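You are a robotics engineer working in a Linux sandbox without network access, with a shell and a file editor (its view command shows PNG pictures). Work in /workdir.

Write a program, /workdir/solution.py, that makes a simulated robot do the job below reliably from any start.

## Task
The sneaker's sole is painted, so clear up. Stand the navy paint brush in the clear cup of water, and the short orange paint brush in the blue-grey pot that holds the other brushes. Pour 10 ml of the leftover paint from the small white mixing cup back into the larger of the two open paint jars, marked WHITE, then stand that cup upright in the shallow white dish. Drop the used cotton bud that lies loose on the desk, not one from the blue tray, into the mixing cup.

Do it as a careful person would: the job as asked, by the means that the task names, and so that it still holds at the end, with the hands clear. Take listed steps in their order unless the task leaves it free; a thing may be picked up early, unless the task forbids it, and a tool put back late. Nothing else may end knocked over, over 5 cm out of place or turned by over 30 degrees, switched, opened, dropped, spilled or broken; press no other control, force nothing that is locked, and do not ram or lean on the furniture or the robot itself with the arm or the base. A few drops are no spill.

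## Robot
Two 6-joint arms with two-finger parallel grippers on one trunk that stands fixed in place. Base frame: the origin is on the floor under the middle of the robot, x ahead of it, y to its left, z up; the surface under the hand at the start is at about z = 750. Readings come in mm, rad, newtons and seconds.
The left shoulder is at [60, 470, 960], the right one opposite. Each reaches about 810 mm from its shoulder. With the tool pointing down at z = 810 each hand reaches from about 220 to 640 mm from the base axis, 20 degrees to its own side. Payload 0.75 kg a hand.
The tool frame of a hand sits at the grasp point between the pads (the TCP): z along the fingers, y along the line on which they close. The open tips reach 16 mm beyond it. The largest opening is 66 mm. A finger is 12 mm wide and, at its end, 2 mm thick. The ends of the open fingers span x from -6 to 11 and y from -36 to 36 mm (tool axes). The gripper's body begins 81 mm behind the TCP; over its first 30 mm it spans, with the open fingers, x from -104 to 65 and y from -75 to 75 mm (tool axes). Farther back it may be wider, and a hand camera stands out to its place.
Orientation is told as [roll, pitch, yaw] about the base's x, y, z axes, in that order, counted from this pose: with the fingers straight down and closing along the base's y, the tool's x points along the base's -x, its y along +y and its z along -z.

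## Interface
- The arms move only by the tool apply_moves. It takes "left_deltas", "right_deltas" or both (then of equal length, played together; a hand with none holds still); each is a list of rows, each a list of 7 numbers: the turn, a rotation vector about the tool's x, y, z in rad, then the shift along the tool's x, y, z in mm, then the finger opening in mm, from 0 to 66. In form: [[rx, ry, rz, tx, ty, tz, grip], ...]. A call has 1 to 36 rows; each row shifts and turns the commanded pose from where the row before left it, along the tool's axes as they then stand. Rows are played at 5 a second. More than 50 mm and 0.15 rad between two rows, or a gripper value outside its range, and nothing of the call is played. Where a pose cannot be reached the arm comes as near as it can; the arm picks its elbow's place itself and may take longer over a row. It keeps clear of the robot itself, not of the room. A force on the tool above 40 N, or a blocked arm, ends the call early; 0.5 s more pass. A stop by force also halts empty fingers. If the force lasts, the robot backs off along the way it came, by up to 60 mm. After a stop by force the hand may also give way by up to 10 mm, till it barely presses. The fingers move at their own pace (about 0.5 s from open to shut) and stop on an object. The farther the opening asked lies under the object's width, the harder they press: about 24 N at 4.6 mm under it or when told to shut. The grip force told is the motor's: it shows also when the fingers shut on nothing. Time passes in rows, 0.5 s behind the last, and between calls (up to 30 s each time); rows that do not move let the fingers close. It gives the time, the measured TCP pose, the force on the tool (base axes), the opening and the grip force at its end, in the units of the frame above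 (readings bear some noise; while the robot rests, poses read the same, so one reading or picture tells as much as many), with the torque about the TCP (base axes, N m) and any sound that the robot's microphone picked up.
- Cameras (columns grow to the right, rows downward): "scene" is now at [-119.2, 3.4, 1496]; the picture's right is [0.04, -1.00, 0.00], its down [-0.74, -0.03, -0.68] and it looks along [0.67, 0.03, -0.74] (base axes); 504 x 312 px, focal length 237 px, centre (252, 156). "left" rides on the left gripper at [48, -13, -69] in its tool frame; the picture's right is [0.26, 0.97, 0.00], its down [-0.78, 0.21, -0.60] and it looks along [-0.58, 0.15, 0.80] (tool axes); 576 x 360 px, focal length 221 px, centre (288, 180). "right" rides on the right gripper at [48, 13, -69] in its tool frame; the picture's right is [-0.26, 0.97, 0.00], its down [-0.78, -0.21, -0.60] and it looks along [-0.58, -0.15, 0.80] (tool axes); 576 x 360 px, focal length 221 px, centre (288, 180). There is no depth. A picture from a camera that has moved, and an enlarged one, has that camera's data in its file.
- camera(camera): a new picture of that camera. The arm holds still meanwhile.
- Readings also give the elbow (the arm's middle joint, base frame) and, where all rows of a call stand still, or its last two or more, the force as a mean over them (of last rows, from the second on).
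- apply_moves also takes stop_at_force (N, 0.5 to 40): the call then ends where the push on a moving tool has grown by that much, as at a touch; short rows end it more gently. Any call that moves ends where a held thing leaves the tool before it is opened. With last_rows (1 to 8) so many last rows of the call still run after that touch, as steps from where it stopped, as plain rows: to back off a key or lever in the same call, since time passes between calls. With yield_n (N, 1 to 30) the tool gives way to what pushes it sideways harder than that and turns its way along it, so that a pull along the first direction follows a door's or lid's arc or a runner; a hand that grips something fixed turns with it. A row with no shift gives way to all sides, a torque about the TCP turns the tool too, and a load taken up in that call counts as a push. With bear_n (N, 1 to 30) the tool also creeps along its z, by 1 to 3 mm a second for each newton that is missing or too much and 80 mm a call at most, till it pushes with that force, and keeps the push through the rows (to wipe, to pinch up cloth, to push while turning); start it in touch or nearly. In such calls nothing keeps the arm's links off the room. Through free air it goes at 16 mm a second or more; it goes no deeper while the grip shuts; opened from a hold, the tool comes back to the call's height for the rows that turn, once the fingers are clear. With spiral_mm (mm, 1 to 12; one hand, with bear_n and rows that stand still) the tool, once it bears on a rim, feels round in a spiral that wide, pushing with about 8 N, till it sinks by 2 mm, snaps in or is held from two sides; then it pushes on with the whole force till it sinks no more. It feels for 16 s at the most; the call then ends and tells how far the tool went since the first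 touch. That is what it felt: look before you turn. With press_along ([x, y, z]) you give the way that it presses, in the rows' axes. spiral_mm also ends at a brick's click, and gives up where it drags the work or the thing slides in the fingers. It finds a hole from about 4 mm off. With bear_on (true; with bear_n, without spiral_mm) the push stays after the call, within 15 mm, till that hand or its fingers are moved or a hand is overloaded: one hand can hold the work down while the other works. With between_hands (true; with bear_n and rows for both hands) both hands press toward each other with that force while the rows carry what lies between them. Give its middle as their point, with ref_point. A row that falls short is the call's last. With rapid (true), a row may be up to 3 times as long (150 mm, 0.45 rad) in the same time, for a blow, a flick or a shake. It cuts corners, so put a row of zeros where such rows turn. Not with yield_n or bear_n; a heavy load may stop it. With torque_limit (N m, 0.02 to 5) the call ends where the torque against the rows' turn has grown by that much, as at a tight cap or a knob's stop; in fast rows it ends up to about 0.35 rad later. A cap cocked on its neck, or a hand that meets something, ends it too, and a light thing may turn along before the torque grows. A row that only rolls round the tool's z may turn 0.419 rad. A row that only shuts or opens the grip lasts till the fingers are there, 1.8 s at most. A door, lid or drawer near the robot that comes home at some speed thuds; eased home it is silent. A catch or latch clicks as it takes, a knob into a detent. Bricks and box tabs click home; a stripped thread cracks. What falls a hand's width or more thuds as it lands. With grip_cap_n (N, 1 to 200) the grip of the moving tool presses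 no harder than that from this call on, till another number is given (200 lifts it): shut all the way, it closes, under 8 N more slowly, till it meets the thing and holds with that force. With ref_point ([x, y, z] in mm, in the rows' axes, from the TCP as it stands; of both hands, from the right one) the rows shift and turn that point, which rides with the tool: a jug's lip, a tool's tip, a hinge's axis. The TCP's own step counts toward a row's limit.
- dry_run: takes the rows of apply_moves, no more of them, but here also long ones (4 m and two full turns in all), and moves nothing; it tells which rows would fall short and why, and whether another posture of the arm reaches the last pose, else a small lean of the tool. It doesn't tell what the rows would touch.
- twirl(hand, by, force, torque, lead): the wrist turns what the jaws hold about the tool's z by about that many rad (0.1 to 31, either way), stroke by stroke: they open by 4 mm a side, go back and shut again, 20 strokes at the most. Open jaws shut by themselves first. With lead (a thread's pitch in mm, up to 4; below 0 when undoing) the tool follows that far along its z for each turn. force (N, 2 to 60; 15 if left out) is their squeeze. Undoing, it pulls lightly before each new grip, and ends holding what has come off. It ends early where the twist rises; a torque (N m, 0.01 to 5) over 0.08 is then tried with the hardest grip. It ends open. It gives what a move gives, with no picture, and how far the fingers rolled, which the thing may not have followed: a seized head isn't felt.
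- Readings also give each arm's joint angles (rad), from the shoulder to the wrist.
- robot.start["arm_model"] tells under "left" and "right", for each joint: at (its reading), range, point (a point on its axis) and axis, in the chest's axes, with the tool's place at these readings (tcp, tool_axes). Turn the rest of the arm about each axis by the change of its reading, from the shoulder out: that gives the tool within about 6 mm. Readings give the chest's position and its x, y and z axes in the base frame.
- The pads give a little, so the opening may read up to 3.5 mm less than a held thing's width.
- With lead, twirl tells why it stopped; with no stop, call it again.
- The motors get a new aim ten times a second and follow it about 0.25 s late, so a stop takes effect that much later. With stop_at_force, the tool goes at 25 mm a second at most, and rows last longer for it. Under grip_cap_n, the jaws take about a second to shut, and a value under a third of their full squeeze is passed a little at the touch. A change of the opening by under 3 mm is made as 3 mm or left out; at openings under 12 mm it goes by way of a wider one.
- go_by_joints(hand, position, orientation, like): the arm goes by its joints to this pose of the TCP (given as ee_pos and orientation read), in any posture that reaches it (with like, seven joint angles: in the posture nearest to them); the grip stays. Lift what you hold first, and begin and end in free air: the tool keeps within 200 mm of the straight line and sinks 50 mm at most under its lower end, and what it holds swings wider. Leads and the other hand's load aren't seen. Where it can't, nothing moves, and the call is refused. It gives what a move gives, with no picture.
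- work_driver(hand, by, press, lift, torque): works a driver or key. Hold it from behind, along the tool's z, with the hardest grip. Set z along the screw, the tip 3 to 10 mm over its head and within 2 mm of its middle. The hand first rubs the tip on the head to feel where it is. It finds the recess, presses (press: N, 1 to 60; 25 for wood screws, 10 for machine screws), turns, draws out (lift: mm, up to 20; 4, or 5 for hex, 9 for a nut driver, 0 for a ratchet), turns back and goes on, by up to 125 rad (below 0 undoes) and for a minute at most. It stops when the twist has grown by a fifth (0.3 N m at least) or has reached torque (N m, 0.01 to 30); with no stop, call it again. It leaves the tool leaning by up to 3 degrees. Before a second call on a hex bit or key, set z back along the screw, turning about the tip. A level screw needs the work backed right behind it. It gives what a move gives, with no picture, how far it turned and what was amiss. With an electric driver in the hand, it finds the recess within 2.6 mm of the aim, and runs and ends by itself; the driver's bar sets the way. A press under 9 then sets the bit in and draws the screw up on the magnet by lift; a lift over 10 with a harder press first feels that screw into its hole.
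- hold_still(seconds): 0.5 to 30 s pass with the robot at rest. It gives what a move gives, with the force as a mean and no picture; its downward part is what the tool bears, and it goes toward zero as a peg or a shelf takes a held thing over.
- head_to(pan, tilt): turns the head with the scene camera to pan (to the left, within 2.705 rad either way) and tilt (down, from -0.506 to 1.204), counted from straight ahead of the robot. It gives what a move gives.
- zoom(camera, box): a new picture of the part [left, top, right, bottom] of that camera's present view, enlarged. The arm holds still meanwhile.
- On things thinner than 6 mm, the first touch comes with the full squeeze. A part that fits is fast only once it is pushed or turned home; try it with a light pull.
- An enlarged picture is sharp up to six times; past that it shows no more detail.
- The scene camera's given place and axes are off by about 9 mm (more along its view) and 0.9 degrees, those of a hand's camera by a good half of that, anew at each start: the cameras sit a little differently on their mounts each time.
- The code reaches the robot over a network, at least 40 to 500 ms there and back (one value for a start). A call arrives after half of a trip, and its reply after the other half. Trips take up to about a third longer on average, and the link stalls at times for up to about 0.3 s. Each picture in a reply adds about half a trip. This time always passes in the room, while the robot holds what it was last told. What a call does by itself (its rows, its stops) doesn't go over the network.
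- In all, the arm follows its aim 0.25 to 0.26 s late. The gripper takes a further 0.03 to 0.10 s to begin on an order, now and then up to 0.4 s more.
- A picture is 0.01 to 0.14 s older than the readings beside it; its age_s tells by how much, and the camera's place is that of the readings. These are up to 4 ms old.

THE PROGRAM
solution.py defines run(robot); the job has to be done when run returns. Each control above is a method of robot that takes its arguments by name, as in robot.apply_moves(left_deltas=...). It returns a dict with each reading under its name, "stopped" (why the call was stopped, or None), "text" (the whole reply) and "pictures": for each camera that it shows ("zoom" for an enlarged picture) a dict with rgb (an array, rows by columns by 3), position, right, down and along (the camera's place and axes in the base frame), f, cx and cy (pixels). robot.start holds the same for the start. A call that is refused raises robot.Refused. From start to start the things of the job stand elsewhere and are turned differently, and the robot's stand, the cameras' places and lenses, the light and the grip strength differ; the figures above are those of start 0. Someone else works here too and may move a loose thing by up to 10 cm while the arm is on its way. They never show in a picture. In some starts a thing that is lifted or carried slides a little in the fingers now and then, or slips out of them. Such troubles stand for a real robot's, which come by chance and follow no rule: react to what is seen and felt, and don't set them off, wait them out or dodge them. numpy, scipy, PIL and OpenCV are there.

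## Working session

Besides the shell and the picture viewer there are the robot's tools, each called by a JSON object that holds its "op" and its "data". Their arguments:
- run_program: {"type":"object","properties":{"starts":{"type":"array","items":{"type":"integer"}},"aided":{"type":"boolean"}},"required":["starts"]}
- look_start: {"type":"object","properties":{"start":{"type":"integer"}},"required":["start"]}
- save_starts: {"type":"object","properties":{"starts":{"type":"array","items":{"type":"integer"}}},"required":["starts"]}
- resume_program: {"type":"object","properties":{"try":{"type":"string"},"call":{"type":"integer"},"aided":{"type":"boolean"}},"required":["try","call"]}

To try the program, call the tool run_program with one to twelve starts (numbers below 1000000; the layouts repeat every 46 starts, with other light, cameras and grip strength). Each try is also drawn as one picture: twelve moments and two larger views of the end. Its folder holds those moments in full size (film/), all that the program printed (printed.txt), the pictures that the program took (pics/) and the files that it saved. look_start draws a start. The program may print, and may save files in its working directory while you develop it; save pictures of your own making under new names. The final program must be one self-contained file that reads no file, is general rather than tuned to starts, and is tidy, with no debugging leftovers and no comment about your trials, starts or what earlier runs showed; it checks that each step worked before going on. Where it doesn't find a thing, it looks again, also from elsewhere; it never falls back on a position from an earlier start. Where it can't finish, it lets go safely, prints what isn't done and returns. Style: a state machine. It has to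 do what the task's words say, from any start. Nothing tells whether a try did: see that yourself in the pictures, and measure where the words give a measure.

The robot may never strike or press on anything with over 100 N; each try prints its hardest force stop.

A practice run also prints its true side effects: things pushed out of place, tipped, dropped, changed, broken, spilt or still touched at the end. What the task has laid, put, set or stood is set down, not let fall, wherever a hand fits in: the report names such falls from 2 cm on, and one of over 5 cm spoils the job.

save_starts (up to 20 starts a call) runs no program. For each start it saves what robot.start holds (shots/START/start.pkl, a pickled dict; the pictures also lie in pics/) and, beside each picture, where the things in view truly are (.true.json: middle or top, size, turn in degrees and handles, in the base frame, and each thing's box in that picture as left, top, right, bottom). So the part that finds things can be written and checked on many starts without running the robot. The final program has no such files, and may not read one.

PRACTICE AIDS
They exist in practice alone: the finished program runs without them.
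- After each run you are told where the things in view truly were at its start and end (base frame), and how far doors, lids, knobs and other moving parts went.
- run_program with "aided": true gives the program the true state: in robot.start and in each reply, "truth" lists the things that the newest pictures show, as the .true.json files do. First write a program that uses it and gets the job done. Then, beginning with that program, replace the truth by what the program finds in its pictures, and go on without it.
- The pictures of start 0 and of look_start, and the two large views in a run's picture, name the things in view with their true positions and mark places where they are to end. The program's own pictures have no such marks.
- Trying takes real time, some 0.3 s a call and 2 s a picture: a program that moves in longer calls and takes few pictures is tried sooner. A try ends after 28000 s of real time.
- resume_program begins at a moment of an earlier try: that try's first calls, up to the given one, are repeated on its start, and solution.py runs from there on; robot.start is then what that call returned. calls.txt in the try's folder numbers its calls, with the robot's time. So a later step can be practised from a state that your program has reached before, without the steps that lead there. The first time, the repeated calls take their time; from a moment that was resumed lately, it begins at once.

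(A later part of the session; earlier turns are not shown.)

```bash
cd /workdir && cat src/c_vision.py src/d_survey.py
```

```text
# ---------------------------------------------------------------------------- the things

@dataclass(frozen=True)
class Round:
    """A thing that is known by a level circle: a bright rim `band` wide, or a dark disc if that is 0."""
    name: str
    radius: float
    level: float
    band: float
    colour: str
    girth: float
    height: float
    bore: tuple = ()   # heights and inner radii, from the floor to the rim

    def inner_radius(self, height):
        return np.interp(height, *zip(*self.bore))

    def outline(self):
        """Points on the circle, the direction across it and the width of the band there."""
        across = heading(np.arange(32) * np.pi / 16)
        return self.radius * across + self.level * UP, across, np.full(32, self.band)


@dataclass(frozen=True)
class Stick:
    """A long thing lying along its own x, known by its shaft from `tail` to `neck`."""
    name: str
    length: float
    tail: float
    neck: float
    thick: float
    colour: str

    @property
    def level(self):
        return self.thick / 2

    def axis(self, along):
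        return np.multiply.outer(along, AHEAD) + self.level * UP

    def widths(self, along):
        if self.colour == "white":
            return np.where(np.abs(along) > 25, self.thick, 2.6)
        share = (along - self.tail) / (self.neck - self.tail)
        return np.interp(share, [0, 0.4, 0.75, 1], [3.6, 6.0, self.thick, 6.0])

    def outline(self):
        """Points along the shaft, and four at each end, where the band's width is 0."""
        along = np.linspace(self.tail + 5, self.neck - 5, 24)
        points = np.outer(np.r_[along, [self.tail] * 4, [self.neck] * 4], [1, 0, 0]) + UP * (self.level - 0.5)
        across = np.array([[0.0, 1, 0]] * 24 + [[-1, 0, 0]] * 4 + [[1, 0, 0]] * 4)
        return points, across, np.r_[self.widths(along), np.zeros(8)]


CUP = Round("mixing cup", 26.3, 45.3, 1.4, "white", 27, 45.3, ((2, 19.6), (21.3, 21.7), (45.3, 25.7)))
JAR = Round("white paint jar", 18.75, 42.3, 1.8, "white", 21, 42.3, ((29, 19.9), (32.3, 18.3), (42.3, 18.1)))
DISH = Round("white dish", 34.8, 29, 2.2, "white", 36, 29, ((7.5, 20), (29, 33.7)))
CUP_IN_DISH = Round("cup in the dish", 26.3, 52.8, 1.4, "white", 36, 52.8, ((9.5, 19.6), (28.8, 21.7), (52.8, 25.7)))
GLASS = Round("cup of water", 30.2, 59, 0, "water", 34, 85, ((5, 26), (85, 32.3)))
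POT = Round("brush pot", 33.5, 100, 0, "slate", 38, 100, ((5, 31), (100, 33.5)))
CAPS = [Round(colour + " jar", 21.0, 44.2, 0, colour, 22, 45) for colour in ("yellow", "red", "green")]
NAVY = Stick("navy brush", 200, -100, 57.5, 7, "navy")
ORANGE = Stick("orange brush", 150, -75, 32.5, 7, "orange")
OTHER_BRUSH = Stick("brush in the pot", 190, -95, 45, 7, "warm")
BUD = Stick("cotton bud", 72, -35.5, 35.5, 5, "white")

HAS_COLOUR = {  # tests on the logarithm of red, green and blue against the desk's
    "white": lambda r, g, b: (g > -0.6) & (abs(r - g) < 0.07) & (abs(b - g) < 0.14),
    "water": lambda r, g, b: (-1.0 < g) & (g < -0.15) & (0.04 < g - r) & (g - r < 0.4) & (abs(b - g) < 0.12),
    "slate": lambda r, g, b: (g < -0.9) & (-0.1 < b - r) & (b - r < 0.7),
    "yellow": lambda r, g, b: (g > -0.6) & (g - b > 0.6),
    "red": lambda r, g, b: (r - g > 0.6) & (abs(g - b) < 0.4),
    "green": lambda r, g, b: (g - r > 0.35) & (g > b),
    "navy": lambda r, g, b: (g < -0.15) & (b > g),
    "orange": lambda r, g, b: (r - b > 0.8) & (r - g > 0.27 * (r - b)) & (r - g < 0.6 * (r - b)),
    "warm": lambda r, g, b: r - b > 0.4,
}
CHANNEL = {  # weights of those logarithms under which a shaft or rim stands out, or a disc is dark
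    "white": (0.33, 0.34, 0.33), "water": (0.6, 0.4, 0), "slate": (0.2, 0.4, 0.4), "yellow": (0, 0, 1),
    "red": (0, 0.5, 0.5), "green": (1, 0, 0), "navy": (-0.5, -0.5, 0), "orange": (0.5, 0, -1),
    "warm": (1, 0, -1),
}
CONTRAST = {"white": 0.035, "water": 0.05}  # what counts as a clear edge; for the others 0.15


# ---------------------------------------------------------------------------- pictures

class View:
    """A picture with its camera's pose (right, down, along) and a mask of what is not hidden."""

    def __init__(self, picture):
        self.rgb = np.asarray(picture["rgb"])
        self.f, self.centre = picture["f"], np.array([picture["cx"], picture["cy"]], float)
        self.pose = frame(np.column_stack([picture[k] for k in ("right", "down", "along")]), picture["position"])
        self.log = np.log(self.rgb.astype(np.float32) + 10)
        self.clear = np.ones(self.rgb.shape[:2], np.uint8)

    def posed(self, pose):
        """The same picture with the camera's pose given in another frame."""
        other = copy.copy(self)
        other.pose = pose
        return other

    def project(self, points):
        """Pixel and depth of points in the base frame."""
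        local = (np.asarray(points, float) - self.pose[:3, 3]) @ self.pose[:3, :3]
        depth = np.maximum(local[..., 2], 1.0)
        return self.centre + self.f * local[..., :2] / depth[..., None], depth

    def rays(self, pixels):
        flat = (np.asarray(pixels, float) - self.centre) / self.f
        return np.concatenate([flat, np.ones_like(flat[..., :1])], -1) @ self.pose[:3, :3].T

    def hide(self, points, margin):
        """Masks the convex body with these corners."""
        pixels, depth = self.project(points)
        hull = cv2.convexHull(np.clip(pixels[depth > 1], -2e4, 2e4).astype(np.int32))
        if hull is not None:
            cv2.fillConvexPoly(self.clear, hull, 0)
            cv2.polylines(self.clear, [hull], True, 0, int(2 * margin * self.f / depth.max()) + 1)

    def sees(self, points):
        pixels, depth = self.project(points)
        return (sample(self.clear, pixels, order=0, mode="constant") > 0) & (depth > 1)

    def channel(self, colour):
        return self.log @ np.float32(CHANNEL[colour])

    def flatten(self, image, grid):
        """The picture as it lies on a grid's plane, and where it is known."""
        to_camera = np.linalg.inv(self.pose) @ grid.to_base
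        lens = np.array([[self.f, 0, self.centre[0] - 0.5], [0, self.f, self.centre[1] - 0.5], [0, 0, 1]])
        warp, flags = lens @ to_camera[:3], cv2.INTER_LINEAR | cv2.WARP_INVERSE_MAP
        flat = cv2.warpPerspective(image, warp, grid.size, flags=flags, borderMode=cv2.BORDER_REPLICATE)
        known = cv2.warpPerspective(self.clear, warp, grid.size, flags=cv2.WARP_INVERSE_MAP) > 0
        columns, rows = np.arange(grid.size[0]), np.arange(grid.size[1])[:, None]
        return flat, known & (warp[2, 0] * columns + warp[2, 1] * rows + warp[2, 2] > 1)

    def desk_colour(self, area):
        flat, known = self.flatten(self.log, Grid(area.middle, DESK, area.half, 4))
        colours = flat[known] if known.sum() > 20 else self.log.reshape(-1, 3)
        order = np.argsort(colours.min(1))
        return np.median(colours[order[len(order) // 2:len(order) * 5 // 6]], 0)


class Grid:
    """Pixels `step` mm apart on a level plane; the columns run along `yaw`."""

    def __init__(self, middle, z, half, step, yaw=0.0):
        self.size = tuple(2 * int(h / step) + 1 for h in half)
        axes = rot_z(yaw)[:, :2] * step
        corner = np.r_[middle[:2], z] - axes @ (np.array(self.size) // 2)
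        self.to_base = np.vstack([np.column_stack([axes, corner]), [0, 0, 1]])

    def point(self, row, column):
        return (np.stack([column, row, np.ones_like(row)], -1) @ self.to_base.T)[..., :3]


@dataclass
class Area:
    middle: np.ndarray
    half: tuple

    def corners(self, height):
        ways = np.column_stack(combinations((1, -1), (1, -1), (0, 1)))
        return np.r_[self.middle[:2], DESK] + ways * [*self.half, height]

    def holds(self, points):
        return (np.abs(points[..., :2] - self.middle[:2]) <= self.half).all(-1)


WORK_AREA = Area(np.array([430.0, -20.0]), (235, 540))


def sample(image, pixels, order=1, mode="nearest"):
    return map_coordinates(image, [pixels[..., 1] - 0.5, pixels[..., 0] - 0.5], order=order, mode=mode)


def edge_field(image, contrast):
    """Edges as complex numbers: twice the gradient's angle, and a length that levels off at 1."""
    smooth = cv2.GaussianBlur(image, (0, 0), 0.7)
    slope = np.atleast_3d(cv2.Sobel(smooth, cv2.CV_32F, 1, 0) + 1j * cv2.Sobel(smooth, cv2.CV_32F, 0, 1)) / 8
    return (slope ** 2).mean(2) / ((np.abs(slope) ** 2).mean(2) + (contrast / 2) ** 2)


def blurred(field, blur):
    return cv2.GaussianBlur(field.real, (0, 0), blur) + 1j * cv2.GaussianBlur(field.imag, (0, 0), blur)


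def edge_votes(field, pixels, ahead):
    """How well the edges at these pixels run toward the pixels `ahead`, from -1 to 1."""
    way = (ahead - pixels) @ [1, 1j] + 1e-9
    return -(sample(field, pixels, mode="constant") * np.conj(way) / way).real


CLIMB_STEPS = np.array([np.zeros(6)] + [sign * row for sign in (1, -1) for row in [
    *np.eye(6), *(np.eye(6)[i] + way * np.eye(6)[j] for i in range(3) for j in range(3, 6) for way in (1, -1))]])


def best_climb(score, trials, fields, strides, apart):
    """The best score and change (turn, shift) that is reached uphill from the best few trials, field by field."""
    scores = np.concatenate([score(part, fields[0]) for part in np.array_split(trials, len(trials) // 500 + 1)])
    starts, results = [], []
    for trial in trials[np.argsort(-scores)[:200]]:
        if len(starts) < 6 and all(np.abs(trial - other).max() > apart for other in starts):
            starts.append(trial)
    for change in starts:
        for field, stride in zip(fields, strides):
            for _ in range(15):
                values = score(change + stride * CLIMB_STEPS, field)
                change = change + stride * CLIMB_STEPS[values.argmax()]
                if values.argmax() == 0:
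                    break
        results.append((values.max(), change))
    return max(results, key=lambda result: result[0])


def peaks(score, count, spacing):
    """Row and column of the best local maxima."""
    rows, columns = np.nonzero(score >= np.maximum(cv2.dilate(score, np.ones((spacing, spacing))), 1e-3))
    best = np.argsort(-score[rows, columns])[:count]
    return list(zip(rows[best], columns[best]))


def lying_at(state):
    """The frame(s) of a thing that is at x, y and turned by yaw."""
    return frame(rot_z(state[..., 2]), state * [1, 1, 0] + DESK * UP)


@dataclass
class Trace:
    """Where a picture shows a thing's outline: for each point found, a line through the picture."""
    points: np.ndarray    # in the thing's own frame
    normals: np.ndarray   # across the outline in the picture
    offsets: np.ndarray   # of that line from the picture's centre, in focal lengths
    sigmas: np.ndarray
    shown: float          # share of the outline that is in view
    quality: float        # how clearly that share shows, 0 to 1
    shift: float          # mm between the outline and where it was expected

    @property
    def clear(self):
        return self.quality > 0.7 and self.shown > 0.3


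def trace(view, thing, pose, reach):
    """Follows a thing's outline in the picture, up to `reach` mm from where `pose` puts it."""
    own, across, widths = thing.outline()
    shown = view.sees(place(pose, own))
    if isinstance(thing, Round) and thing in CAPS:   # only against the desk is a cap's edge clear
        shown &= (across @ pose[:3, :3].T) @ unit(pose[:3, 3] + thing.level * UP - view.pose[:3, 3]) > -0.05
    if shown.sum() < 8:
        return Trace(own[:0], np.zeros((0, 2)), np.zeros(0), np.zeros(0), shown.mean(), 0.0, 0.0)
    own, across, widths = own[shown], across[shown], widths[shown]
    points = place(pose, own)
    pixels, depth = view.project(points)
    scale = view.f / depth
    tangents = unit(view.project(place(pose, own + 0.2 * np.cross(UP, across)))[0] - pixels)
    outward = view.project(place(pose, own + across))[0] - pixels
    normals = tangents[:, ::-1] * [1, -1]
    normals *= np.sign((normals * outward).sum(1))[:, None]
    is_stick = isinstance(thing, Stick)
    half = np.maximum(0.9, widths / 2 * (scale if is_stick else (normals * outward).sum(1)))
    pitch = max(0.5, np.median(scale) / 6)
    steps = np.arange(-int(reach * np.median(scale) / pitch) - 4, 1) * pitch
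    steps = np.r_[steps, -steps[-2::-1]]
    spread = np.where(widths > 0, 1.0, 0.3 if is_stick else 1.0) * np.maximum(scale, 1)
    image = view.channel(thing.colour)

    def slopes(aside):
        spots = pixels[:, None] + (steps + aside[:, None])[..., None] * normals[:, None]
        profile = np.mean([sample(image, spots + (k * spread[:, None] * tangents)[:, None])
                           for k in (-1.4, -0.7, 0, 0.7, 1.4)], 0)
        return 3 * gaussian_filter1d(profile, 1.5, order=1, mode="nearest")

    rising, falling = slopes(-half * (widths > 0)), -slopes(half * (widths > 0))
    response = np.where((widths > 0)[:, None], (rising + falling) / 2, falling if is_stick else rising)
    response /= CONTRAST.get(thing.colour, 0.15)
    clarity = np.tanh(cv2.dilate(response, np.ones((1, 3))).clip(0))
    shifts = np.stack(np.meshgrid(steps[4:-4], steps[4:-4]), -1).reshape(-1, 2)
    shifts = shifts[np.linalg.norm(shifts, axis=1) <= steps[-5] + 1e-6]
    bins = np.rint((shifts @ normals.T - steps[0]) / pitch).astype(int)
    rows = np.arange(len(own))
    fits = (clarity + 0.3 * np.tanh(response / 2))[rows, bins].mean(1) - 1e-3 * np.linalg.norm(shifts, axis=1)
    best = fits.argmax()
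    window = bins[best][:, None] + np.arange(-3, 4)
    top = window[rows, response[rows[:, None], window].argmax(1)]
    before, peak, after = (response[rows, top + k] for k in (-1, 0, 1))
    good = (peak > 0.4) & (peak >= before) & (peak >= after)
    moved = steps[top] + pitch * (before - after) / np.minimum(2 * (before - 2 * peak + after), -1e-9)
    offsets = (((pixels - view.centre) * normals).sum(1) + moved) / view.f
    sigmas = np.hypot(0.5 / view.f, 0.4 / depth) * np.where(is_stick & (widths == 0), 2.5, 1)
    return Trace(own[good], normals[good], offsets[good], sigmas[good], shown.mean(),
                 clarity[rows, bins[best]].mean(), np.linalg.norm(shifts[best]) / np.median(scale))


def find_round(view, thing, area):
    """Places that show this round thing's circle and colour."""
    grid = Grid(area.middle, DESK + thing.level, np.add(area.half, thing.radius), 1.0)
    flat, known = view.flatten(view.log, grid)
    field = edge_field(flat @ np.float32(CHANNEL[thing.colour]), CONTRAST.get(thing.colour, 0.15)) * known
    span = np.arange(-int(thing.radius) - 3, int(thing.radius) + 4)
    spots = span + 1j * span[:, None]
    ring = np.exp(-0.5 * (np.abs(spots) - thing.radius) ** 2)
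    ring = ring / ring.sum() * np.exp(2j * np.angle(spots))
    score = sum(cv2.filter2D(np.float32(part(field)), -1, np.float32(part(ring)), borderType=cv2.BORDER_CONSTANT)
                for part in (np.real, np.imag))
    desk, inside = view.desk_colour(area), spots[np.abs(spots) < 0.8 * thing.radius]
    found = []
    for row, column in peaks(score, 25, 9):
< truncated lines 311-315 >
...     disc = flat[rows, columns][known[rows, columns]]
            if len(disc) > len(inside) / 2 and HAS_COLOUR[thing.colour](*(np.median(disc, 0) - desk)):
                found.append((score[row, column], np.r_[middle[:2], 0.0]))
    return found


def find_lines(area, level, step, turn, reach, rate):
    """The best lines in an area, as (score, state); `rate(grid)` scores those along a grid's rows."""
    found = []
    for yaw in np.arange(0, np.pi, turn):
        grid = Grid(area.middle, DESK + level, np.abs(rot_z(yaw)[:2, :2]) @ area.half + reach, step, yaw)
        score = rate(grid)
        found += [(score[peak], np.r_[grid.point(*peak)[:2], yaw]) for peak in peaks(score, 6, 15)]
    apart = []
    for score, state in sorted(found, key=lambda candidate: -candidate[0]):
        if area.holds(state) and all(np.linalg.norm(state[:2] - other[:2]) > 30 for _, other in apart):
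            apart.append((score, state))
    return apart


def beside(image, rows, columns=0):
    """The image moved by so many rows and columns, one way and the other."""
    return [np.roll(image, (way * rows, way * columns), (0, 1)) for way in (1, -1)]


def ridges(image, rows, slack=0.0):
    """How much brighter each pixel is than both of those so many rows away."""
    above, below = (image - other for other in beside(image, rows))
    return np.minimum((above + below) / 2, 3 * np.minimum(above, below) + slack)


def find_bud(view, area):
    """Places on the bare desk that show a fine line with a bright bulb at each end."""
    tint = view.log - view.desk_colour(area)
    image = np.dstack([view.channel("white"), np.float32((np.ptp(tint, axis=2) < 0.25) & (tint.min(2) > -0.8))])

    def rate(grid):
        flat, known = view.flatten(image, grid)
        gray = cv2.GaussianBlur(flat[..., 0], (0, 0), 2.5, sigmaY=0.5)
        bright = cv2.dilate(np.tanh(ridges(gray, 4, 0.03) / 0.1), np.ones((3, 1)))
        fine = cv2.dilate(np.tanh((2 * gray - sum(beside(gray, 2))) / 0.12), np.ones((3, 1)))
        line, bare = cv2.blur(fine, (65, 1)), cv2.blur(flat[..., 1] * known, (81, 13))
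        around = np.maximum(*beside(cv2.blur(fine, (15, 1)), 0, 47)) + np.maximum(*beside(line, 10))
        return ((np.minimum(*beside(bright, 0, 29)) + line) / 2 - 0.35 * around) * np.clip(4 * bare - 3, 0, 1)

    return [(score, state) for score, state in find_lines(area, BUD.level, 1.0, 4 * DEG, 55, rate) if score > 0.7]


def find_brush(view, thing, area):
    """Places that show a handle of this brush's colour."""
    image = view.channel(thing.colour)
    if thing is NAVY:   # closes the gloss along the handle
        image = cv2.morphologyEx(image, cv2.MORPH_CLOSE, np.ones((3, 3)))

    def rate(grid):
        flat, known = view.flatten(image, grid)
        ridge = ridges(cv2.GaussianBlur(flat, (0, 0), 2.5, sigmaY=0.6), 4)
        return cv2.blur(np.clip(ridge / 0.5, -0.3, 1) * known, (int((thing.neck - thing.tail) / 1.5), 1))

    lines = find_lines(area, thing.level, 1.5, 2 * DEG, thing.length / 2, rate)
    return [(score, brush_state(view, image, thing, line)) for score, line in lines[:2]]


def brush_state(view, image, thing, line):
    """Finds from its taper where along this line a brush's handle lies, and which way round."""
    flat, known = view.flatten(image, Grid(line, DESK + thing.level, (170, 8), 0.5, line[2]))
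    ground = np.minimum(flat[0], flat[-1])
    depth = np.median((flat - ground).max(0)[260:420])
    widths = 0.5 * np.clip(2 * (flat - ground) / max(depth, 0.1) - 0.5, 0, 1).sum(0)
    usable = known.all(0) & (np.maximum(flat[0], flat[-1]) < np.median(ground) + depth / 2)
    along, best = np.linspace(-170, 170, len(widths)), (np.inf, 0, 0)
    for way, shift in itertools.product((1, -1), np.arange(-80.0, 81)):
        own = way * (along - shift)
        expected = np.where((own > thing.tail) & (own < thing.neck), thing.widths(own), 0)
        errors = np.abs(widths - expected)
        errors = np.where((own > thing.neck) & (own < thing.length / 2), np.abs(widths - 2) / 2, errors)
        best = min(best, (errors[usable].sum(), way, shift))
    _, way, shift = best
    return np.r_[line[:2] + shift * heading(line[2])[:2], line[2] + (way < 0) * np.pi]


def find(view, thing, area):
    """Places in the area where the picture may show the thing, as (score, state), best first."""
    if thing is BUD:
        return find_bud(view, area)
    return (find_round if isinstance(thing, Round) else find_brush)(view, thing, area)


# ---------------------------------------------------------------------------- self-calibration

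def camera_mount(hand):
    """Where a hand's camera should sit in the tool frame."""
    side = SIDE[hand]
    right, along = unit(np.array([0.2563 * side, 0.9666, 0])), unit(np.array([-0.5769, 0.1529 * side, 0.8024]))
    return frame(np.column_stack([right, np.cross(along, right), along]), [47.8, -12.6 * side, -69.0])


def finger_corners(opening, side):
    """Corners of a convex body round the end of one finger, in the tool frame."""
    inner = opening / 2
    return np.array([[x * half, side * (inner + y * thick), z]
                     for z, half, thick in ((16, 7, 2), (-20, 18, 22), (-55, 24, 45)) for x in (-1, 1) for y in (0, 1)])


@dataclass
class Shot:
    """What the pictures from one posture of an arm, or from the head, showed."""
    hand: str
    told: np.ndarray     # the arm's joint readings, or the head camera's given pose
    slots: np.ndarray    # the unknowns that the camera's pose depends on
    traces: list         # of (slots of a thing's state, Trace)


class Survey:
    """Least-squares estimate of the joints' and cameras' errors and of where the things are."""

    def __init__(self):
        self.x, self.guess, self.sigma = np.zeros(0), np.zeros(0), np.zeros(0)
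        self.shots, self.marks, self.tips = [], {}, {}
        self.head = self.unknowns([0.6 * DEG] * 3 + [6, 6, 8])
        self.joints = {hand: self.unknowns([3 * DEG] * 6) for hand in SIDE}
        self.mounts = {hand: self.unknowns([0.35 * DEG] * 3 + [3.5] * 3) for hand in SIDE}
        self.latest = {hand: self.unknowns([1e-6] * 6) for hand in SIDE}

    def unknowns(self, sigmas, guess=0.0):
        values = guess + np.zeros(len(sigmas))
        self.x, self.guess, self.sigma = np.r_[self.x, values], np.r_[self.guess, values], np.r_[self.sigma, sigmas]
        return np.arange(len(self.x) - len(sigmas), len(self.x))

    def mark(self, thing, state):
        """Enters a thing at a new place; what was seen of it at its old place stays valid."""
        self.marks[thing] = self.unknowns([30, 30, 0.3 if isinstance(thing, Stick) else 1e-6], state)

    def state(self, thing):
        return self.x[self.marks[thing]]

    def spot(self, thing, height=0.0):
        return np.r_[self.state(thing)[:2], DESK + height]

    def around(self, thing, view):
        """A picture posed in a thing's own frame."""
        return view.posed(np.linalg.inv(lying_at(self.state(thing))) @ view.pose)

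    def offsets(self, hand):
        """True joint angles less their readings, as near the posture of the last picture."""
        return self.x[self.joints[hand]] + self.x[self.latest[hand]]

    def mount(self, hand):
        error = self.x[self.mounts[hand]]
        return camera_mount(hand) @ frame(rot(error[:3]), error[3:])

    def new_shot(self, hand, told):
        if hand in SIDE:
            self.latest[hand] = self.unknowns(POSTURE_SIGMA)
            slots = np.r_[self.joints[hand], self.latest[hand], self.mounts[hand]]
        else:
            slots = self.head
        self.shots.append(Shot(hand, told, slots, []))
        return self.shots[-1]

    def camera(self, shot):
        """A shot's camera pose, and the twist (turn, shift) that each of its unknowns causes."""
        values = self.x[shot.slots]
        if shot.hand in SIDE:
            tool, axes, points = chain(shot.hand, shot.told + values[:6] + values[6:12])
            pose, twists = tool @ self.mount(shot.hand), [np.hstack([axes, np.cross(points, axes)])] * 2
        else:
            pose, twists = shot.told @ frame(rot(values[:3]), values[3:]), []
        return pose, np.vstack([*twists, own_twists(pose)])

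    def equations(self):
        """Yields slots, Jacobian, residuals and their covariance for each observation."""
        for shot in self.shots:
            pose, twists = self.camera(shot)
            for slots, seen in shot.traces:
                lying = lying_at(self.x[slots])
                points = place(lying, seen.points)
                errors, pull, depth = line_errors(pose, points, seen.normals, seen.offsets)
                jacobian = np.column_stack([-np.hstack([np.cross(points, pull), pull]) @ twists.T, pull[:, :2],
                                            np.cross(points - lying[:3, 3], pull)[:, 2]])
                shared = np.column_stack([np.ones(len(errors)), seen.normals]) * np.hypot(0.25 / depth, 0.5e-3)[:, None]
                yield (np.r_[shot.slots, slots], jacobian, errors,
                       np.diag(seen.sigmas ** 2 + errors ** 2 / 4) + shared @ shared.T)
        for hand, seen in self.tips.items():
            pose = self.mount(hand)
            errors, pull, _ = line_errors(pose, seen.points, seen.normals, seen.offsets)
            jacobian = -np.hstack([np.cross(seen.points, pull), pull]) @ own_twists(pose).T
            yield self.mounts[hand], jacobian, errors, np.diag(seen.sigmas ** 2)

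    def solve(self, rounds=3):
        for _ in range(rounds):
            matrix, slope = np.diag(self.sigma ** -2), (self.x - self.guess) / self.sigma ** 2
            for slots, jacobian, errors, covariance in self.equations():
                weighted = np.linalg.solve(covariance, jacobian).T
                matrix[np.ix_(slots, slots)] += weighted @ jacobian
                slope[slots] += weighted @ errors
            scale = self.sigma
            self.x = self.x - scale * np.linalg.solve(matrix * np.outer(scale, scale), slope * scale)

    def take_tips(self, hand, views):
        """Measures the open fingertips, the only part that stays dark in all of these pictures."""
        brightest = np.max([view.rgb.mean(2) for view in views], 0).astype(np.float32)
        view = views[0].posed(camera_mount(hand))
        corners, offsets = np.array([[TIP[0], -TIP[1], TIP[2]], TIP]), []
        for corner in corners:
            expected, ahead = view.project([corner, corner + UP])[0]
            pixels = expected + np.stack(np.meshgrid(*[np.arange(-36, 36, 0.25)] * 2), -1).reshape(-1, 2)
            values = sample(brightest, pixels)
            dark, bright = np.percentile(values, [3, 70])
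            inside = pixels[values < 0.55 * dark + 0.45 * bright]
            offsets.extend((inside[np.argmax(inside @ (ahead - expected))] - view.centre) / view.f)
        self.tips[hand] = Trace(np.repeat(corners, 2, 0), np.tile(np.eye(2), (2, 1)), np.array(offsets),
                                np.full(4, 1.0 / view.f), 1.0, 1.0, 0.0)

    def align(self, shot, view, span):
        """Turns the posture of a shot about the TCP, by up to `span`, till the things' edges fit."""
        outlines = [(lying_at(self.state(thing)), *thing.outline()[:2]) for thing in self.landmarks()]
        points = np.vstack([place(pose, own) for pose, own, _ in outlines])
        ahead = np.vstack([place(pose, own + 0.2 * np.cross(UP, across)) for pose, own, across in outlines])
        pixels, depth = view.project(points)
        near = (np.abs(pixels - view.centre) < view.centre + span * view.f * 2).all(1) & (depth > 30) & (depth < 650)
        if near.sum() < 20:
            return
        points, tangents = points[near], (view.project(ahead[near])[0] - pixels[near]) @ [1, 1j]
        wanted = -np.conj(tangents / np.abs(tangents)) ** 2
        field = edge_field(view.log.min(2), 0.06) * view.clear
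        tool = view.pose @ np.linalg.inv(self.mount(shot.hand))

        def fit(changes, image):
            """Scores rows of turn and shift, both scaled to about a pixel."""
            axes = rot(changes[:, :3] / 300 @ tool[:3, :3].T)
            moved = (points - tool[:3, 3] - changes[:, None, 3:]) @ axes + tool[:3, 3]
            votes = sample(image, view.project(moved)[0], mode="constant") * wanted
            return votes.real.sum(1) - 3 * (changes[:, :3] ** 2).sum(1) / (300 * span) ** 2 \
                - (changes[:, 3:] ** 2).sum(1) * (0.5 / (100 * span)) ** 2

        reach = np.arange(-int(300 * span / 4), int(300 * span / 4) + 1) * 4.0
        trials = np.column_stack(combinations(reach, reach, reach[len(reach) // 2 % 2::2], 0, 0, 0))
        change = best_climb(fit, trials, [blurred(field, blur) for blur in (2, 2, 1)], (3, 1.5, 0.7), 9)[1]
        better = shifted(turned(tool, tool[:3, :3] @ change[:3] / 300, tool[:3, 3]), change[3:])
        self.x[shot.slots[6:12]] = inverse(shot.hand, better) - shot.told - self.x[shot.slots[:6]]

    def landmarks(self):
        return [thing for thing in self.marks if thing is not BUD]

    def absorb(self, shot, views, things, reach=4.0, target=None):
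        """Traces these things, where they are near and seen from above, and refits; tells how well each showed.

        The `target` may have been nudged: it is sought farther off and gets a place of its own.
        """
        if target:
            self.mark(target, self.state(target))
        for reach in (reach, 2.5):
            pose, best = self.camera(shot)[0], {}
            for view, thing in itertools.product(views, [thing for thing in self.marks if thing in (*things, target)]):
                view.pose, sight = pose, pose[:3, 3] - self.spot(thing, thing.level)
                if thing is target or np.linalg.norm(sight) < min(3 * view.f, sight[2] / np.sin(22 * DEG)):
                    seen = trace(view, thing, lying_at(self.state(thing)), reach * (2 if thing is target else 1))
                    if thing not in best or seen.quality * seen.shown > best[thing].quality * best[thing].shown:
                        best[thing] = seen
            shot.traces = [(self.marks[thing], seen) for thing, seen in best.items() if seen.clear]
            self.solve()
        for view in views:
            view.pose = self.camera(shot)[0]
        return best


POSTURE_SIGMA = DEG * np.array([0.2, 0.3, 0.3, 0.3, 0.3, 0.3])
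TIP = np.array([8.3, 33.3, 16.0])


def own_twists(pose):
    """Twists of turns about, then shifts along, a pose's own axes."""
    axes = pose[:3, :3].T
    return np.block([[axes, np.cross(pose[:3, 3], axes)], [np.zeros((3, 3)), axes]])


def line_errors(camera, points, normals, offsets):
    """How far points project from their lines in the picture, the gradient of that, and their depth."""
    local = (points - camera[:3, 3]) @ camera[:3, :3]
    across = (normals * local[:, :2]).sum(1) / local[:, 2]
    pull = np.column_stack([normals, -across]) / local[:, 2:]
    return across - offsets, pull @ camera[:3, :3].T, local[:, 2]
```

```bash
cd /workdir && sed -n 305,320p src/c_vision.py; cat src/e_rig.py
```

```text
    ring = ring / ring.sum() * np.exp(2j * np.angle(spots))
    score = sum(cv2.filter2D(np.float32(part(field)), -1, np.float32(part(ring)), borderType=cv2.BORDER_CONSTANT)
                for part in (np.real, np.imag))
    desk, inside = view.desk_colour(area), spots[np.abs(spots) < 0.8 * thing.radius]
    found = []
    for row, column in peaks(score, 25, 9):
        middle = grid.point(row, column)
        if area.holds(middle):
            rows = np.clip(row + inside.imag.astype(int), 0, flat.shape[0] - 1)
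            columns = np.clip(column + inside.real.astype(int), 0, flat.shape[1] - 1)
            disc = flat[rows, columns][known[rows, columns]]
            if len(disc) > len(inside) / 2 and HAS_COLOUR[thing.colour](*(np.median(disc, 0) - desk)):
                found.append((score[row, column], np.r_[middle[:2], 0.0]))
    return found


# ---------------------------------------------------------------------------- seeing and moving among the things

PARKED = {hand: frame(tool_axes(0), [300, 470 * side, 1050]) for hand, side in SIDE.items()}
NO_LOAD = np.zeros((0, 4))
PLATFORM = np.array([[182 - 1e5, 0, 1e5, 0, 832]])   # the slab that the arms stand on, as a huge cylinder


def hand_balls(hand, opening):
    """Balls (x, y, z, radius) that cover a gripper in its tool frame; the first four are the fingers' ends."""
    half, side = opening / 2, SIDE[hand]
    fingers = [(2, way * (half + y), z, r) for y, z, r in ((1, 11, 6), (3, 0, 8), (7, -17, 13), (12, -40, 19),
                                                           (14, -65, 22)) for way in (1, -1)]
    body = [(0, 55, -95, 25), (0, -55, -95, 25), (0, 20, -103, 32), (0, -20, -103, 32), (50, -13 * side, -78, 19),
            (38, -13 * side, -102, 22), (-89, 0, -110, 28), (-52, 0, -110, 25), (0, 0, -135, 42), (0, 0, -170, 38)]
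    return np.array(fingers + body, float)


def rod(start, end, radius):
    """A row of balls."""
    points = np.linspace(start, end, int(np.linalg.norm(np.subtract(end, start)) / 14) + 2)
    return np.column_stack([points, np.full(len(points), radius)])


ANY_BRUSHES = np.vstack([rod(30 * way + 100 * UP, 72 * way + 170 * UP, 12) for way in heading(COMPASS[::2])])


def body(thing, pose):
    """Balls that cover a stick or the mixing cup."""
    if isinstance(thing, Stick):
        return rod(*place(pose, thing.axis([-thing.length / 2, thing.length / 2])), 4)
    return rod(*place(pose, [22 * UP, 30 * UP]), thing.girth)


def hull(thing):
    """Corners of a convex body round a thing, in its own frame."""
    if isinstance(thing, Stick):
        return thing.axis([-thing.length / 2, thing.length / 2]).repeat(2, 0) + np.outer([1, -1, 1, -1], [0, thing.thick / 2, 0])
    return np.vstack([thing.girth * heading(COMPASS) + thing.height * UP, 0.8 * thing.girth * heading(COMPASS)])


def clutter_columns(view):
    """Upright cylinders (x, y, radius, foot, top) wherever the picture allows for something that stands."""
    tint = cv2.GaussianBlur(view.log, (0, 0), 1.5) - view.desk_colour(WORK_AREA)
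    cloth = tint[..., 2] - tint[..., 1] > 0.35
    solid = ((np.ptp(tint, axis=2) > 0.3) | (tint.max(2) < -0.85)) & ~cloth
    solid = cv2.morphologyEx(solid.astype(np.uint8), cv2.MORPH_CLOSE, np.ones((3, 3)))
    solid = cv2.morphologyEx(solid, cv2.MORPH_OPEN, cv2.getStructuringElement(cv2.MORPH_ELLIPSE, (15, 15)))
    heights = np.arange(8, 110, 10)
    grids = [Grid([492, 0], DESK + height, (253, 640), 12) for height in heights]
    filled = np.array([view.flatten(solid, grid)[0] > 0 for grid in grids])
    counts = np.maximum(np.cumprod(filled, 0).sum(0), (np.cumprod(filled[2:], 0).sum(0) + 2) * filled[2] * filled[3])
    rows, columns = np.nonzero(counts)
    return np.column_stack([grids[0].point(rows, columns)[:, :2], np.full((len(rows), 2), [8, DESK]),
                            DESK + heights[counts[rows, columns] - 1] + 2])


class Rig:
    """The robot, with what it knows of its own errors and of the desk."""

    def __init__(self, robot):
        self.robot = robot
        self.arms = {hand: Arm(robot, hand) for hand in SIDE}
        self.survey = Survey()
        self.clutter = np.zeros((0, 5))
        self.standing = {POT: ANY_BRUSHES}   # vessel: balls round what stands in it, from its foot
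        self.held = {}                       # hand: a thing and its pose in the tool frame
        self.shunned = []                    # tool poses at which something went wrong
        self.wide = None

    # -------- where things are

    def tool(self, hand):
        return forward(hand, self.arms[hand].q + self.survey.offsets(hand))

    def joints(self, hand, pose):
        """The readings at which the tool truly has this pose."""
        return inverse(hand, pose) - self.survey.offsets(hand)

    def load(self, hand):
        return body(*self.held[hand]) if hand in self.held else NO_LOAD

    def holds_cup(self, hand):
        return hand in self.held and self.held[hand][0] is CUP

    def obstacles(self, ignore=()):
        """Upright cylinders round everything on the desk."""
        parts = [PLATFORM, self.clutter]
        for thing in self.survey.marks:
            if thing in ignore:
                continue
            spot = self.survey.spot(thing)
            if isinstance(thing, Round):
                parts.append([[*spot[:2], thing.girth, DESK, DESK + thing.height]])
                balls = self.standing.get(thing, NO_LOAD) + np.r_[spot, 0]
            else:
                balls = body(thing, lying_at(self.survey.state(thing)))
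            parts.append(np.column_stack([balls[:, [0, 1, 3]], balls[:, 2] - balls[:, 3], balls[:, 2] + balls[:, 3]]))
        return np.vstack(parts)

    def balls(self, hand, q, opening):
        """Balls round the hand and the forearm at these readings."""
        tool, _, points = chain(hand, q + self.survey.offsets(hand))
        own = hand_balls(hand, opening)
        forearm = np.column_stack([np.linspace(points[3], points[2], 5), np.full(5, 42)])
        return tool, np.vstack([np.column_stack([place(tool, own[:, :3]), own[:, 3]]), forearm])

    def clearance(self, hand, q, obstacles, opening=None, load=NO_LOAD):
        """Least distance of the arm and its load from the obstacles and, but for the fingers, from the desk."""
        tool, balls = self.balls(hand, q, self.arms[hand].grip if opening is None else opening)
        above_desk = (balls[10:, 2] - balls[10:, 3]).min() - DESK
        balls = np.vstack([balls, np.column_stack([place(tool, load[:, :3]), load[:, 3]])])
        return min(above_desk, distance_to(balls, obstacles))

    def crowding(self, hand, path, obstacles, opening, load=NO_LOAD):
        """A cost for how near the arm comes to the obstacles; infinite if too near."""
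        least = np.inf
        for q in path:
            least = min(least, self.clearance(hand, q, obstacles, opening, load))
            if least < 3:
                return np.inf
        return 5 * max(0, 1 - least / 28) ** 2

    def easiest(self, hand, costs, poses, surcharge):
        """Cost and index of the best of some options, each a row of tool poses; (inf, None) if none will do.

        To an option's own cost come those for nearing the joints' ends or a shunned pose, and
        `surcharge(index, joints)`.
        """
        paths = self.joints(hand, poses)
        room = joint_room(paths).min(1)
        costs = costs + 2 * np.clip(1 - room / 0.35, 0, 1) ** 2
        for pose in self.shunned:
            apart = np.linalg.norm(poses[..., :3, :] - pose[:3], axis=-2) @ [1.5, 1.5, 1.5, 1 / 100]
            costs += 5 * np.clip(1 - apart.min(1) / 2, 0, 1)
        costs[(room < 0.02) | (np.abs(np.diff(paths, axis=1)).max((1, 2), initial=0) > 1.5)] = np.inf
        best, patience = (np.inf, None), 200
        for index in np.argsort(costs):
            if costs[index] >= best[0] or patience == 0:
                break
            total = costs[index] + surcharge(index, paths[index])
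            patience -= best[1] is not None
            if total < best[0]:
                best = (total, index)
        return best

    # -------- moving

    def straight(self, hand, start, end):
        distance, angle = gap(start, end)
        shares = np.linspace(0, 1, int(max(distance / 15, angle / 0.08)) + 2)
        return [self.joints(hand, pose) for pose in between(start, end, shares)]

    def swing(self, hand, start, end, level):
        """Joint paths between two poses; a `level` one only turns the tool about the vertical."""
        first, last = self.joints(hand, start), self.joints(hand, end)
        shares = np.linspace(0, 1, int(np.abs(last - first).max() / 0.07) + 2)
        if not level:
            return [[first + share * (last - first) for share in shares]]
        turn = rotvec(end[:3, :3] @ start[:3, :3].T)[2]
        paths = []
        for yaw in (turn, turn - 2 * np.pi * np.sign(turn)):
            shares = np.linspace(0, 1, int(max(abs(yaw) / 0.08, gap(start, end)[0] / 15)) + 2)
            unturned = between(start, frame(rot_z(-yaw) @ end[:3, :3], end[:3, 3]), shares)
            paths.append([self.joints(hand, frame(rot_z(share * yaw) @ pose[:3, :3], pose[:3, 3]))
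                          for share, pose in zip(shares, unturned)])
        return paths

    def raised(self, hand, pose, height):
        """The pose lifted to that height, and drawn toward the shoulder as far as the reach demands."""
        inward = unit((shoulder(hand) - pose[:3, 3]) * [1, 1, 0])
        for back in range(0, 240, 15):
            lifted = shifted(pose, UP * max(height - pose[2, 3], 0) + inward * back)
            if self.joints(hand, lifted)[2] > JOINT_LOW[2]:
                return lifted
        return pose

    def route(self, hand, goal, level=False):
        """The lowest joint path to the goal that keeps well clear of everything."""
        start, obstacles, load = self.tool(hand), self.obstacles(), self.load(hand)

        def room(q):
            tool = forward(hand, q + self.survey.offsets(hand))
            lowest = min([place(tool, TIP * [0, 0, 1])[2], *(place(tool, load[:, :3])[:, 2] - load[:, 3])])
            return min(self.clearance(hand, q, obstacles, load=load), lowest - DESK)

        ends = [(pose, room(self.joints(hand, pose))) for pose in (start, goal)]
        least = min(0.0, *(joint_room(self.joints(hand, pose)) for pose, _ in ends)) - 0.05
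        best = (-np.inf, None)
        for height in (0, 850, 890, 930, 970, 1010, 1060, 1120):
            up, over = (self.raised(hand, pose, height) if height else pose for pose in (start, goal))
            for middle in self.swing(hand, up, over, level):
                path = self.straight(hand, start, up)[:-1] + middle + self.straight(hand, over, goal)[1:]
                if joint_room(np.array(path)).min() < least or np.abs(np.diff(path, axis=0)).max() > 0.45:
                    continue
                spare = np.inf
                for q in path:   # near a tight end the path may be as tight as that end
                    spot = forward(hand, q + self.survey.offsets(hand))[:3, 3]
                    wanted = min(30, *(there - 3 + 0.15 * np.linalg.norm(spot - pose[:3, 3]) for pose, there in ends))
                    spare = min(spare, room(q) - wanted)
                if spare >= 0:
                    return path
                best = max(best, (spare, path), key=lambda option: option[0])
        if best[0] < -12:
            raise Trouble(f"no clear way for the {hand} arm")
        return best[1]

    def travel(self, hand, goal, within=None):
        """Moves round what is in the way, with the other arm parked and a held cup kept upright."""
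        self.park(next(other for other in SIDE if other != hand))
        self.drive(hand, goal, within)

    def drive(self, hand, goal, within=None):
        arm, level = self.arms[hand], self.holds_cup(hand)
        path = self.route(hand, goal, level)
        arm.follow(paced(hand, path, 16 if level else 32))
        if within:
            arm.settle(path[-1], within)

    def slide(self, hand, goal, step=12, within=None):
        """Moves in a straight line."""
        arm, path = self.arms[hand], self.straight(hand, self.tool(hand), goal)
        arm.follow(paced(hand, path, step))
        if within:
            arm.settle(path[-1], within)

    def is_parked(self, hand):
        return gap(self.arms[hand].pose, PARKED[hand])[0] < 60

    def park(self, hand):
        if self.is_parked(hand):
            return
        goal = forward(hand, inverse(hand, PARKED[hand]) + self.survey.offsets(hand))
        if self.holds_cup(hand):
            self.drive(hand, frame(self.held[hand][1][:3, :3].T, goal[:3, 3]))
        else:
            self.drive(hand, goal)
            self.arms[hand].go_afresh(PARKED[hand])

    # -------- looking

    def enlarged(self, camera, view, points, most=6.0):
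        """A new picture of the part of `view` that holds these points."""
        pixels, size = view.project(points)[0], np.array(view.rgb.shape[1::-1], float)
        half = size / 2 * np.clip((np.ptp(pixels, axis=0) / size).max(), 1 / most, 1)
        middle = np.clip((pixels.min(0) + pixels.max(0)) / 2, half, size - half)
        box = np.round(np.r_[middle - half, middle + half], 1).tolist()
        return View(self.robot.zoom(camera=camera, box=box)["pictures"]["zoom"])

    def head_view(self, area, height=60):
        """The head's picture of an area up to that height, pieced together from enlarged ones."""
        wide = self.wide
        pixels, size = wide.project(area.corners(height))[0], np.array(wide.rgb.shape[1::-1])
        low, high = np.maximum(pixels.min(0), 0), np.minimum(pixels.max(0), size)
        tile = size / np.clip(round(900 / wide.f), 3, 5)
        counts = np.ceil((high - low) / tile - 0.1).clip(1).astype(int)
        origin = np.clip((low + high - counts * tile) / 2, 0, np.maximum(size - counts * tile, 0)).round()
        tiles = [[self.robot.zoom(camera="scene", box=np.r_[origin + tile * [i, j], origin + tile * [i + 1, j + 1]]
                                  .round(1).tolist())["pictures"]["zoom"] for i in range(counts[0])]
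                 for j in range(counts[1])]
        view = View({**tiles[0][0], "rgb": np.vstack([np.hstack([tile["rgb"] for tile in row]) for row in tiles])})
        shot = self.survey.new_shot("head", view.pose)
        view.pose = self.survey.camera(shot)[0]
        for hand, arm in self.arms.items():
            for *middle, radius in self.balls(hand, arm.q, arm.grip)[1]:
                pixel, depth = view.project(middle)
                cv2.circle(view.clear, pixel.clip(-2e4, 2e4).astype(int).tolist(), int(view.f * radius / depth), 0, -1)
        return shot, view

    def hiding(self, hand, q, points):
        """The share of these points that the arm hides from the head."""
        balls, eye = self.balls(hand, q, 0)[1], self.wide.pose[:3, 3]
        return (np.linalg.norm(np.cross(unit(points - eye)[:, None], balls[:, :3] - eye), axis=2) < balls[:, 3]).any(1).mean()

    def picture(self, hand):
        """The arm's readings at rest and the picture of its camera."""
        self.arms[hand].rest()
        return self.arms[hand].q, View(self.robot.camera(camera=hand)["pictures"][hand])

    def mask_fingers(self, hand, view, opening):
        own = view.posed(self.survey.mount(hand))
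        for side in (1, -1):
            own.hide(finger_corners(opening, side), 1.5)

    def look(self, hand, target=None, detail=None, most=3.0):
        """Looks with a hand's camera, also closer at the points `detail`; the `target` has to show clearly."""
        q, view = self.picture(hand)
        shot = self.survey.new_shot(hand, q)
        view.pose = self.survey.camera(shot)[0]
        views = [view] if detail is None else [view, self.enlarged(hand, view, detail, most)]
        for view in views:
            self.mask_fingers(hand, view, self.arms[hand].width)
            if hand in self.held:
                thing, hold = self.held[hand]
                view.posed(self.survey.mount(hand)).hide(place(hold, hull(thing)), 2)
        seen = self.survey.absorb(shot, views, self.survey.landmarks(), 7.0, target)
        if target and not seen[target].clear:
            raise Trouble(f"the {target.name} does not show where it was")
        return views

    def close_up(self, hand, vessel, most=3.0):
        """Looks at a vessel; gives the whole picture and an enlarged one."""
        return self.look(hand, vessel, self.survey.spot(vessel) + hull(vessel) * [1.3, 1.3, 1.1], most)

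    def viewpoint(self, hand, spot, turn, tilt, distance):
        """A free pose from which the camera has this spot just above the fingertips, as near as can be
        to the one asked for; `turn` counts from the arm's own direction."""
        turns, tilts, extras = combinations(np.arange(-120, 121, 15) * DEG, np.arange(-30, 46, 5) * DEG, range(0, 200, 15))
        sight = unit(np.array([-0.28, 0.075 * SIDE[hand], 1.0]))
        poses = frame(tool_axes(bearing(spot - shoulder(hand)) + turns, tilts), spot,
                      camera_mount(hand)[:3, 3] + np.outer(distance + extras, sight))
        obstacles, load = self.obstacles(), self.load(hand)
        costs = np.abs(turns - turn) + 2 * np.abs(tilts - tilt) + extras / 60
        index = self.easiest(hand, costs, poses[:, None],
                             lambda _, path: 4 * self.crowding(hand, path, obstacles, OPEN, load))[1]
        if index is None:
            raise Trouble(f"the {hand} arm has no view of {spot.round()}")
        return poses[index]

    def calibrate(self, hand, spot):
        """Finds an arm's errors from pictures of the things round this spot."""
        pictures = []
        for views in (((0, 0, 300), (70, -15, 290), (0, -30, 280), (-70, -10, 290)), ((35, 10, 360), (-35, -20, 360))):
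            for turn, tilt, distance in views:
                self.travel(hand, self.viewpoint(hand, spot, turn * DEG, tilt * DEG, distance))
                pictures.append(self.picture(hand))
            self.survey.take_tips(hand, [view for _, view in pictures])
            self.survey.solve()
            for _, view in pictures:
                self.mask_fingers(hand, view, OPEN)
            for first in range(len(pictures)):
                trial, matches = copy.deepcopy(self.survey), []
                for count, (q, view) in enumerate(pictures[first:] + pictures[:first]):
                    shot = trial.new_shot(hand, q)
                    view.pose = trial.camera(shot)[0]
                    trial.align(shot, view, (9, 4, 2.5)[min(count, 2)] * DEG)
                    matches += [seen.clear for seen in trial.absorb(shot, [view], trial.landmarks()).values()
                                if seen.shown > 0.5]
                if sum(matches) >= max(9, 0.7 * len(matches)):
                    self.survey = trial
                    return
        raise Trouble(f"the {hand} camera's pictures do not fit the head's")


def distance_to(balls, cylinders):
    low, high = (balls[:, :2] - balls[:, 3:]).min(0) - 50, (balls[:, :2] + balls[:, 3:]).max(0) + 50
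    near = cylinders[((cylinders[:, :2] + cylinders[:, 2:3] > low) & (cylinders[:, :2] - cylinders[:, 2:3] < high)).all(1)]
    if not len(near):
        return 50.0
    x, y, z, radius = balls.T[:, :, None]
    beside = np.hypot(x - near[:, 0], y - near[:, 1]) - near[:, 2]
    above = np.maximum(z - near[:, 4], near[:, 3] - z)
    outside = np.hypot(np.maximum(beside, 0), np.maximum(above, 0)) + np.minimum(np.maximum(beside, above), 0)
    return min(50.0, (outside - radius).min())
```

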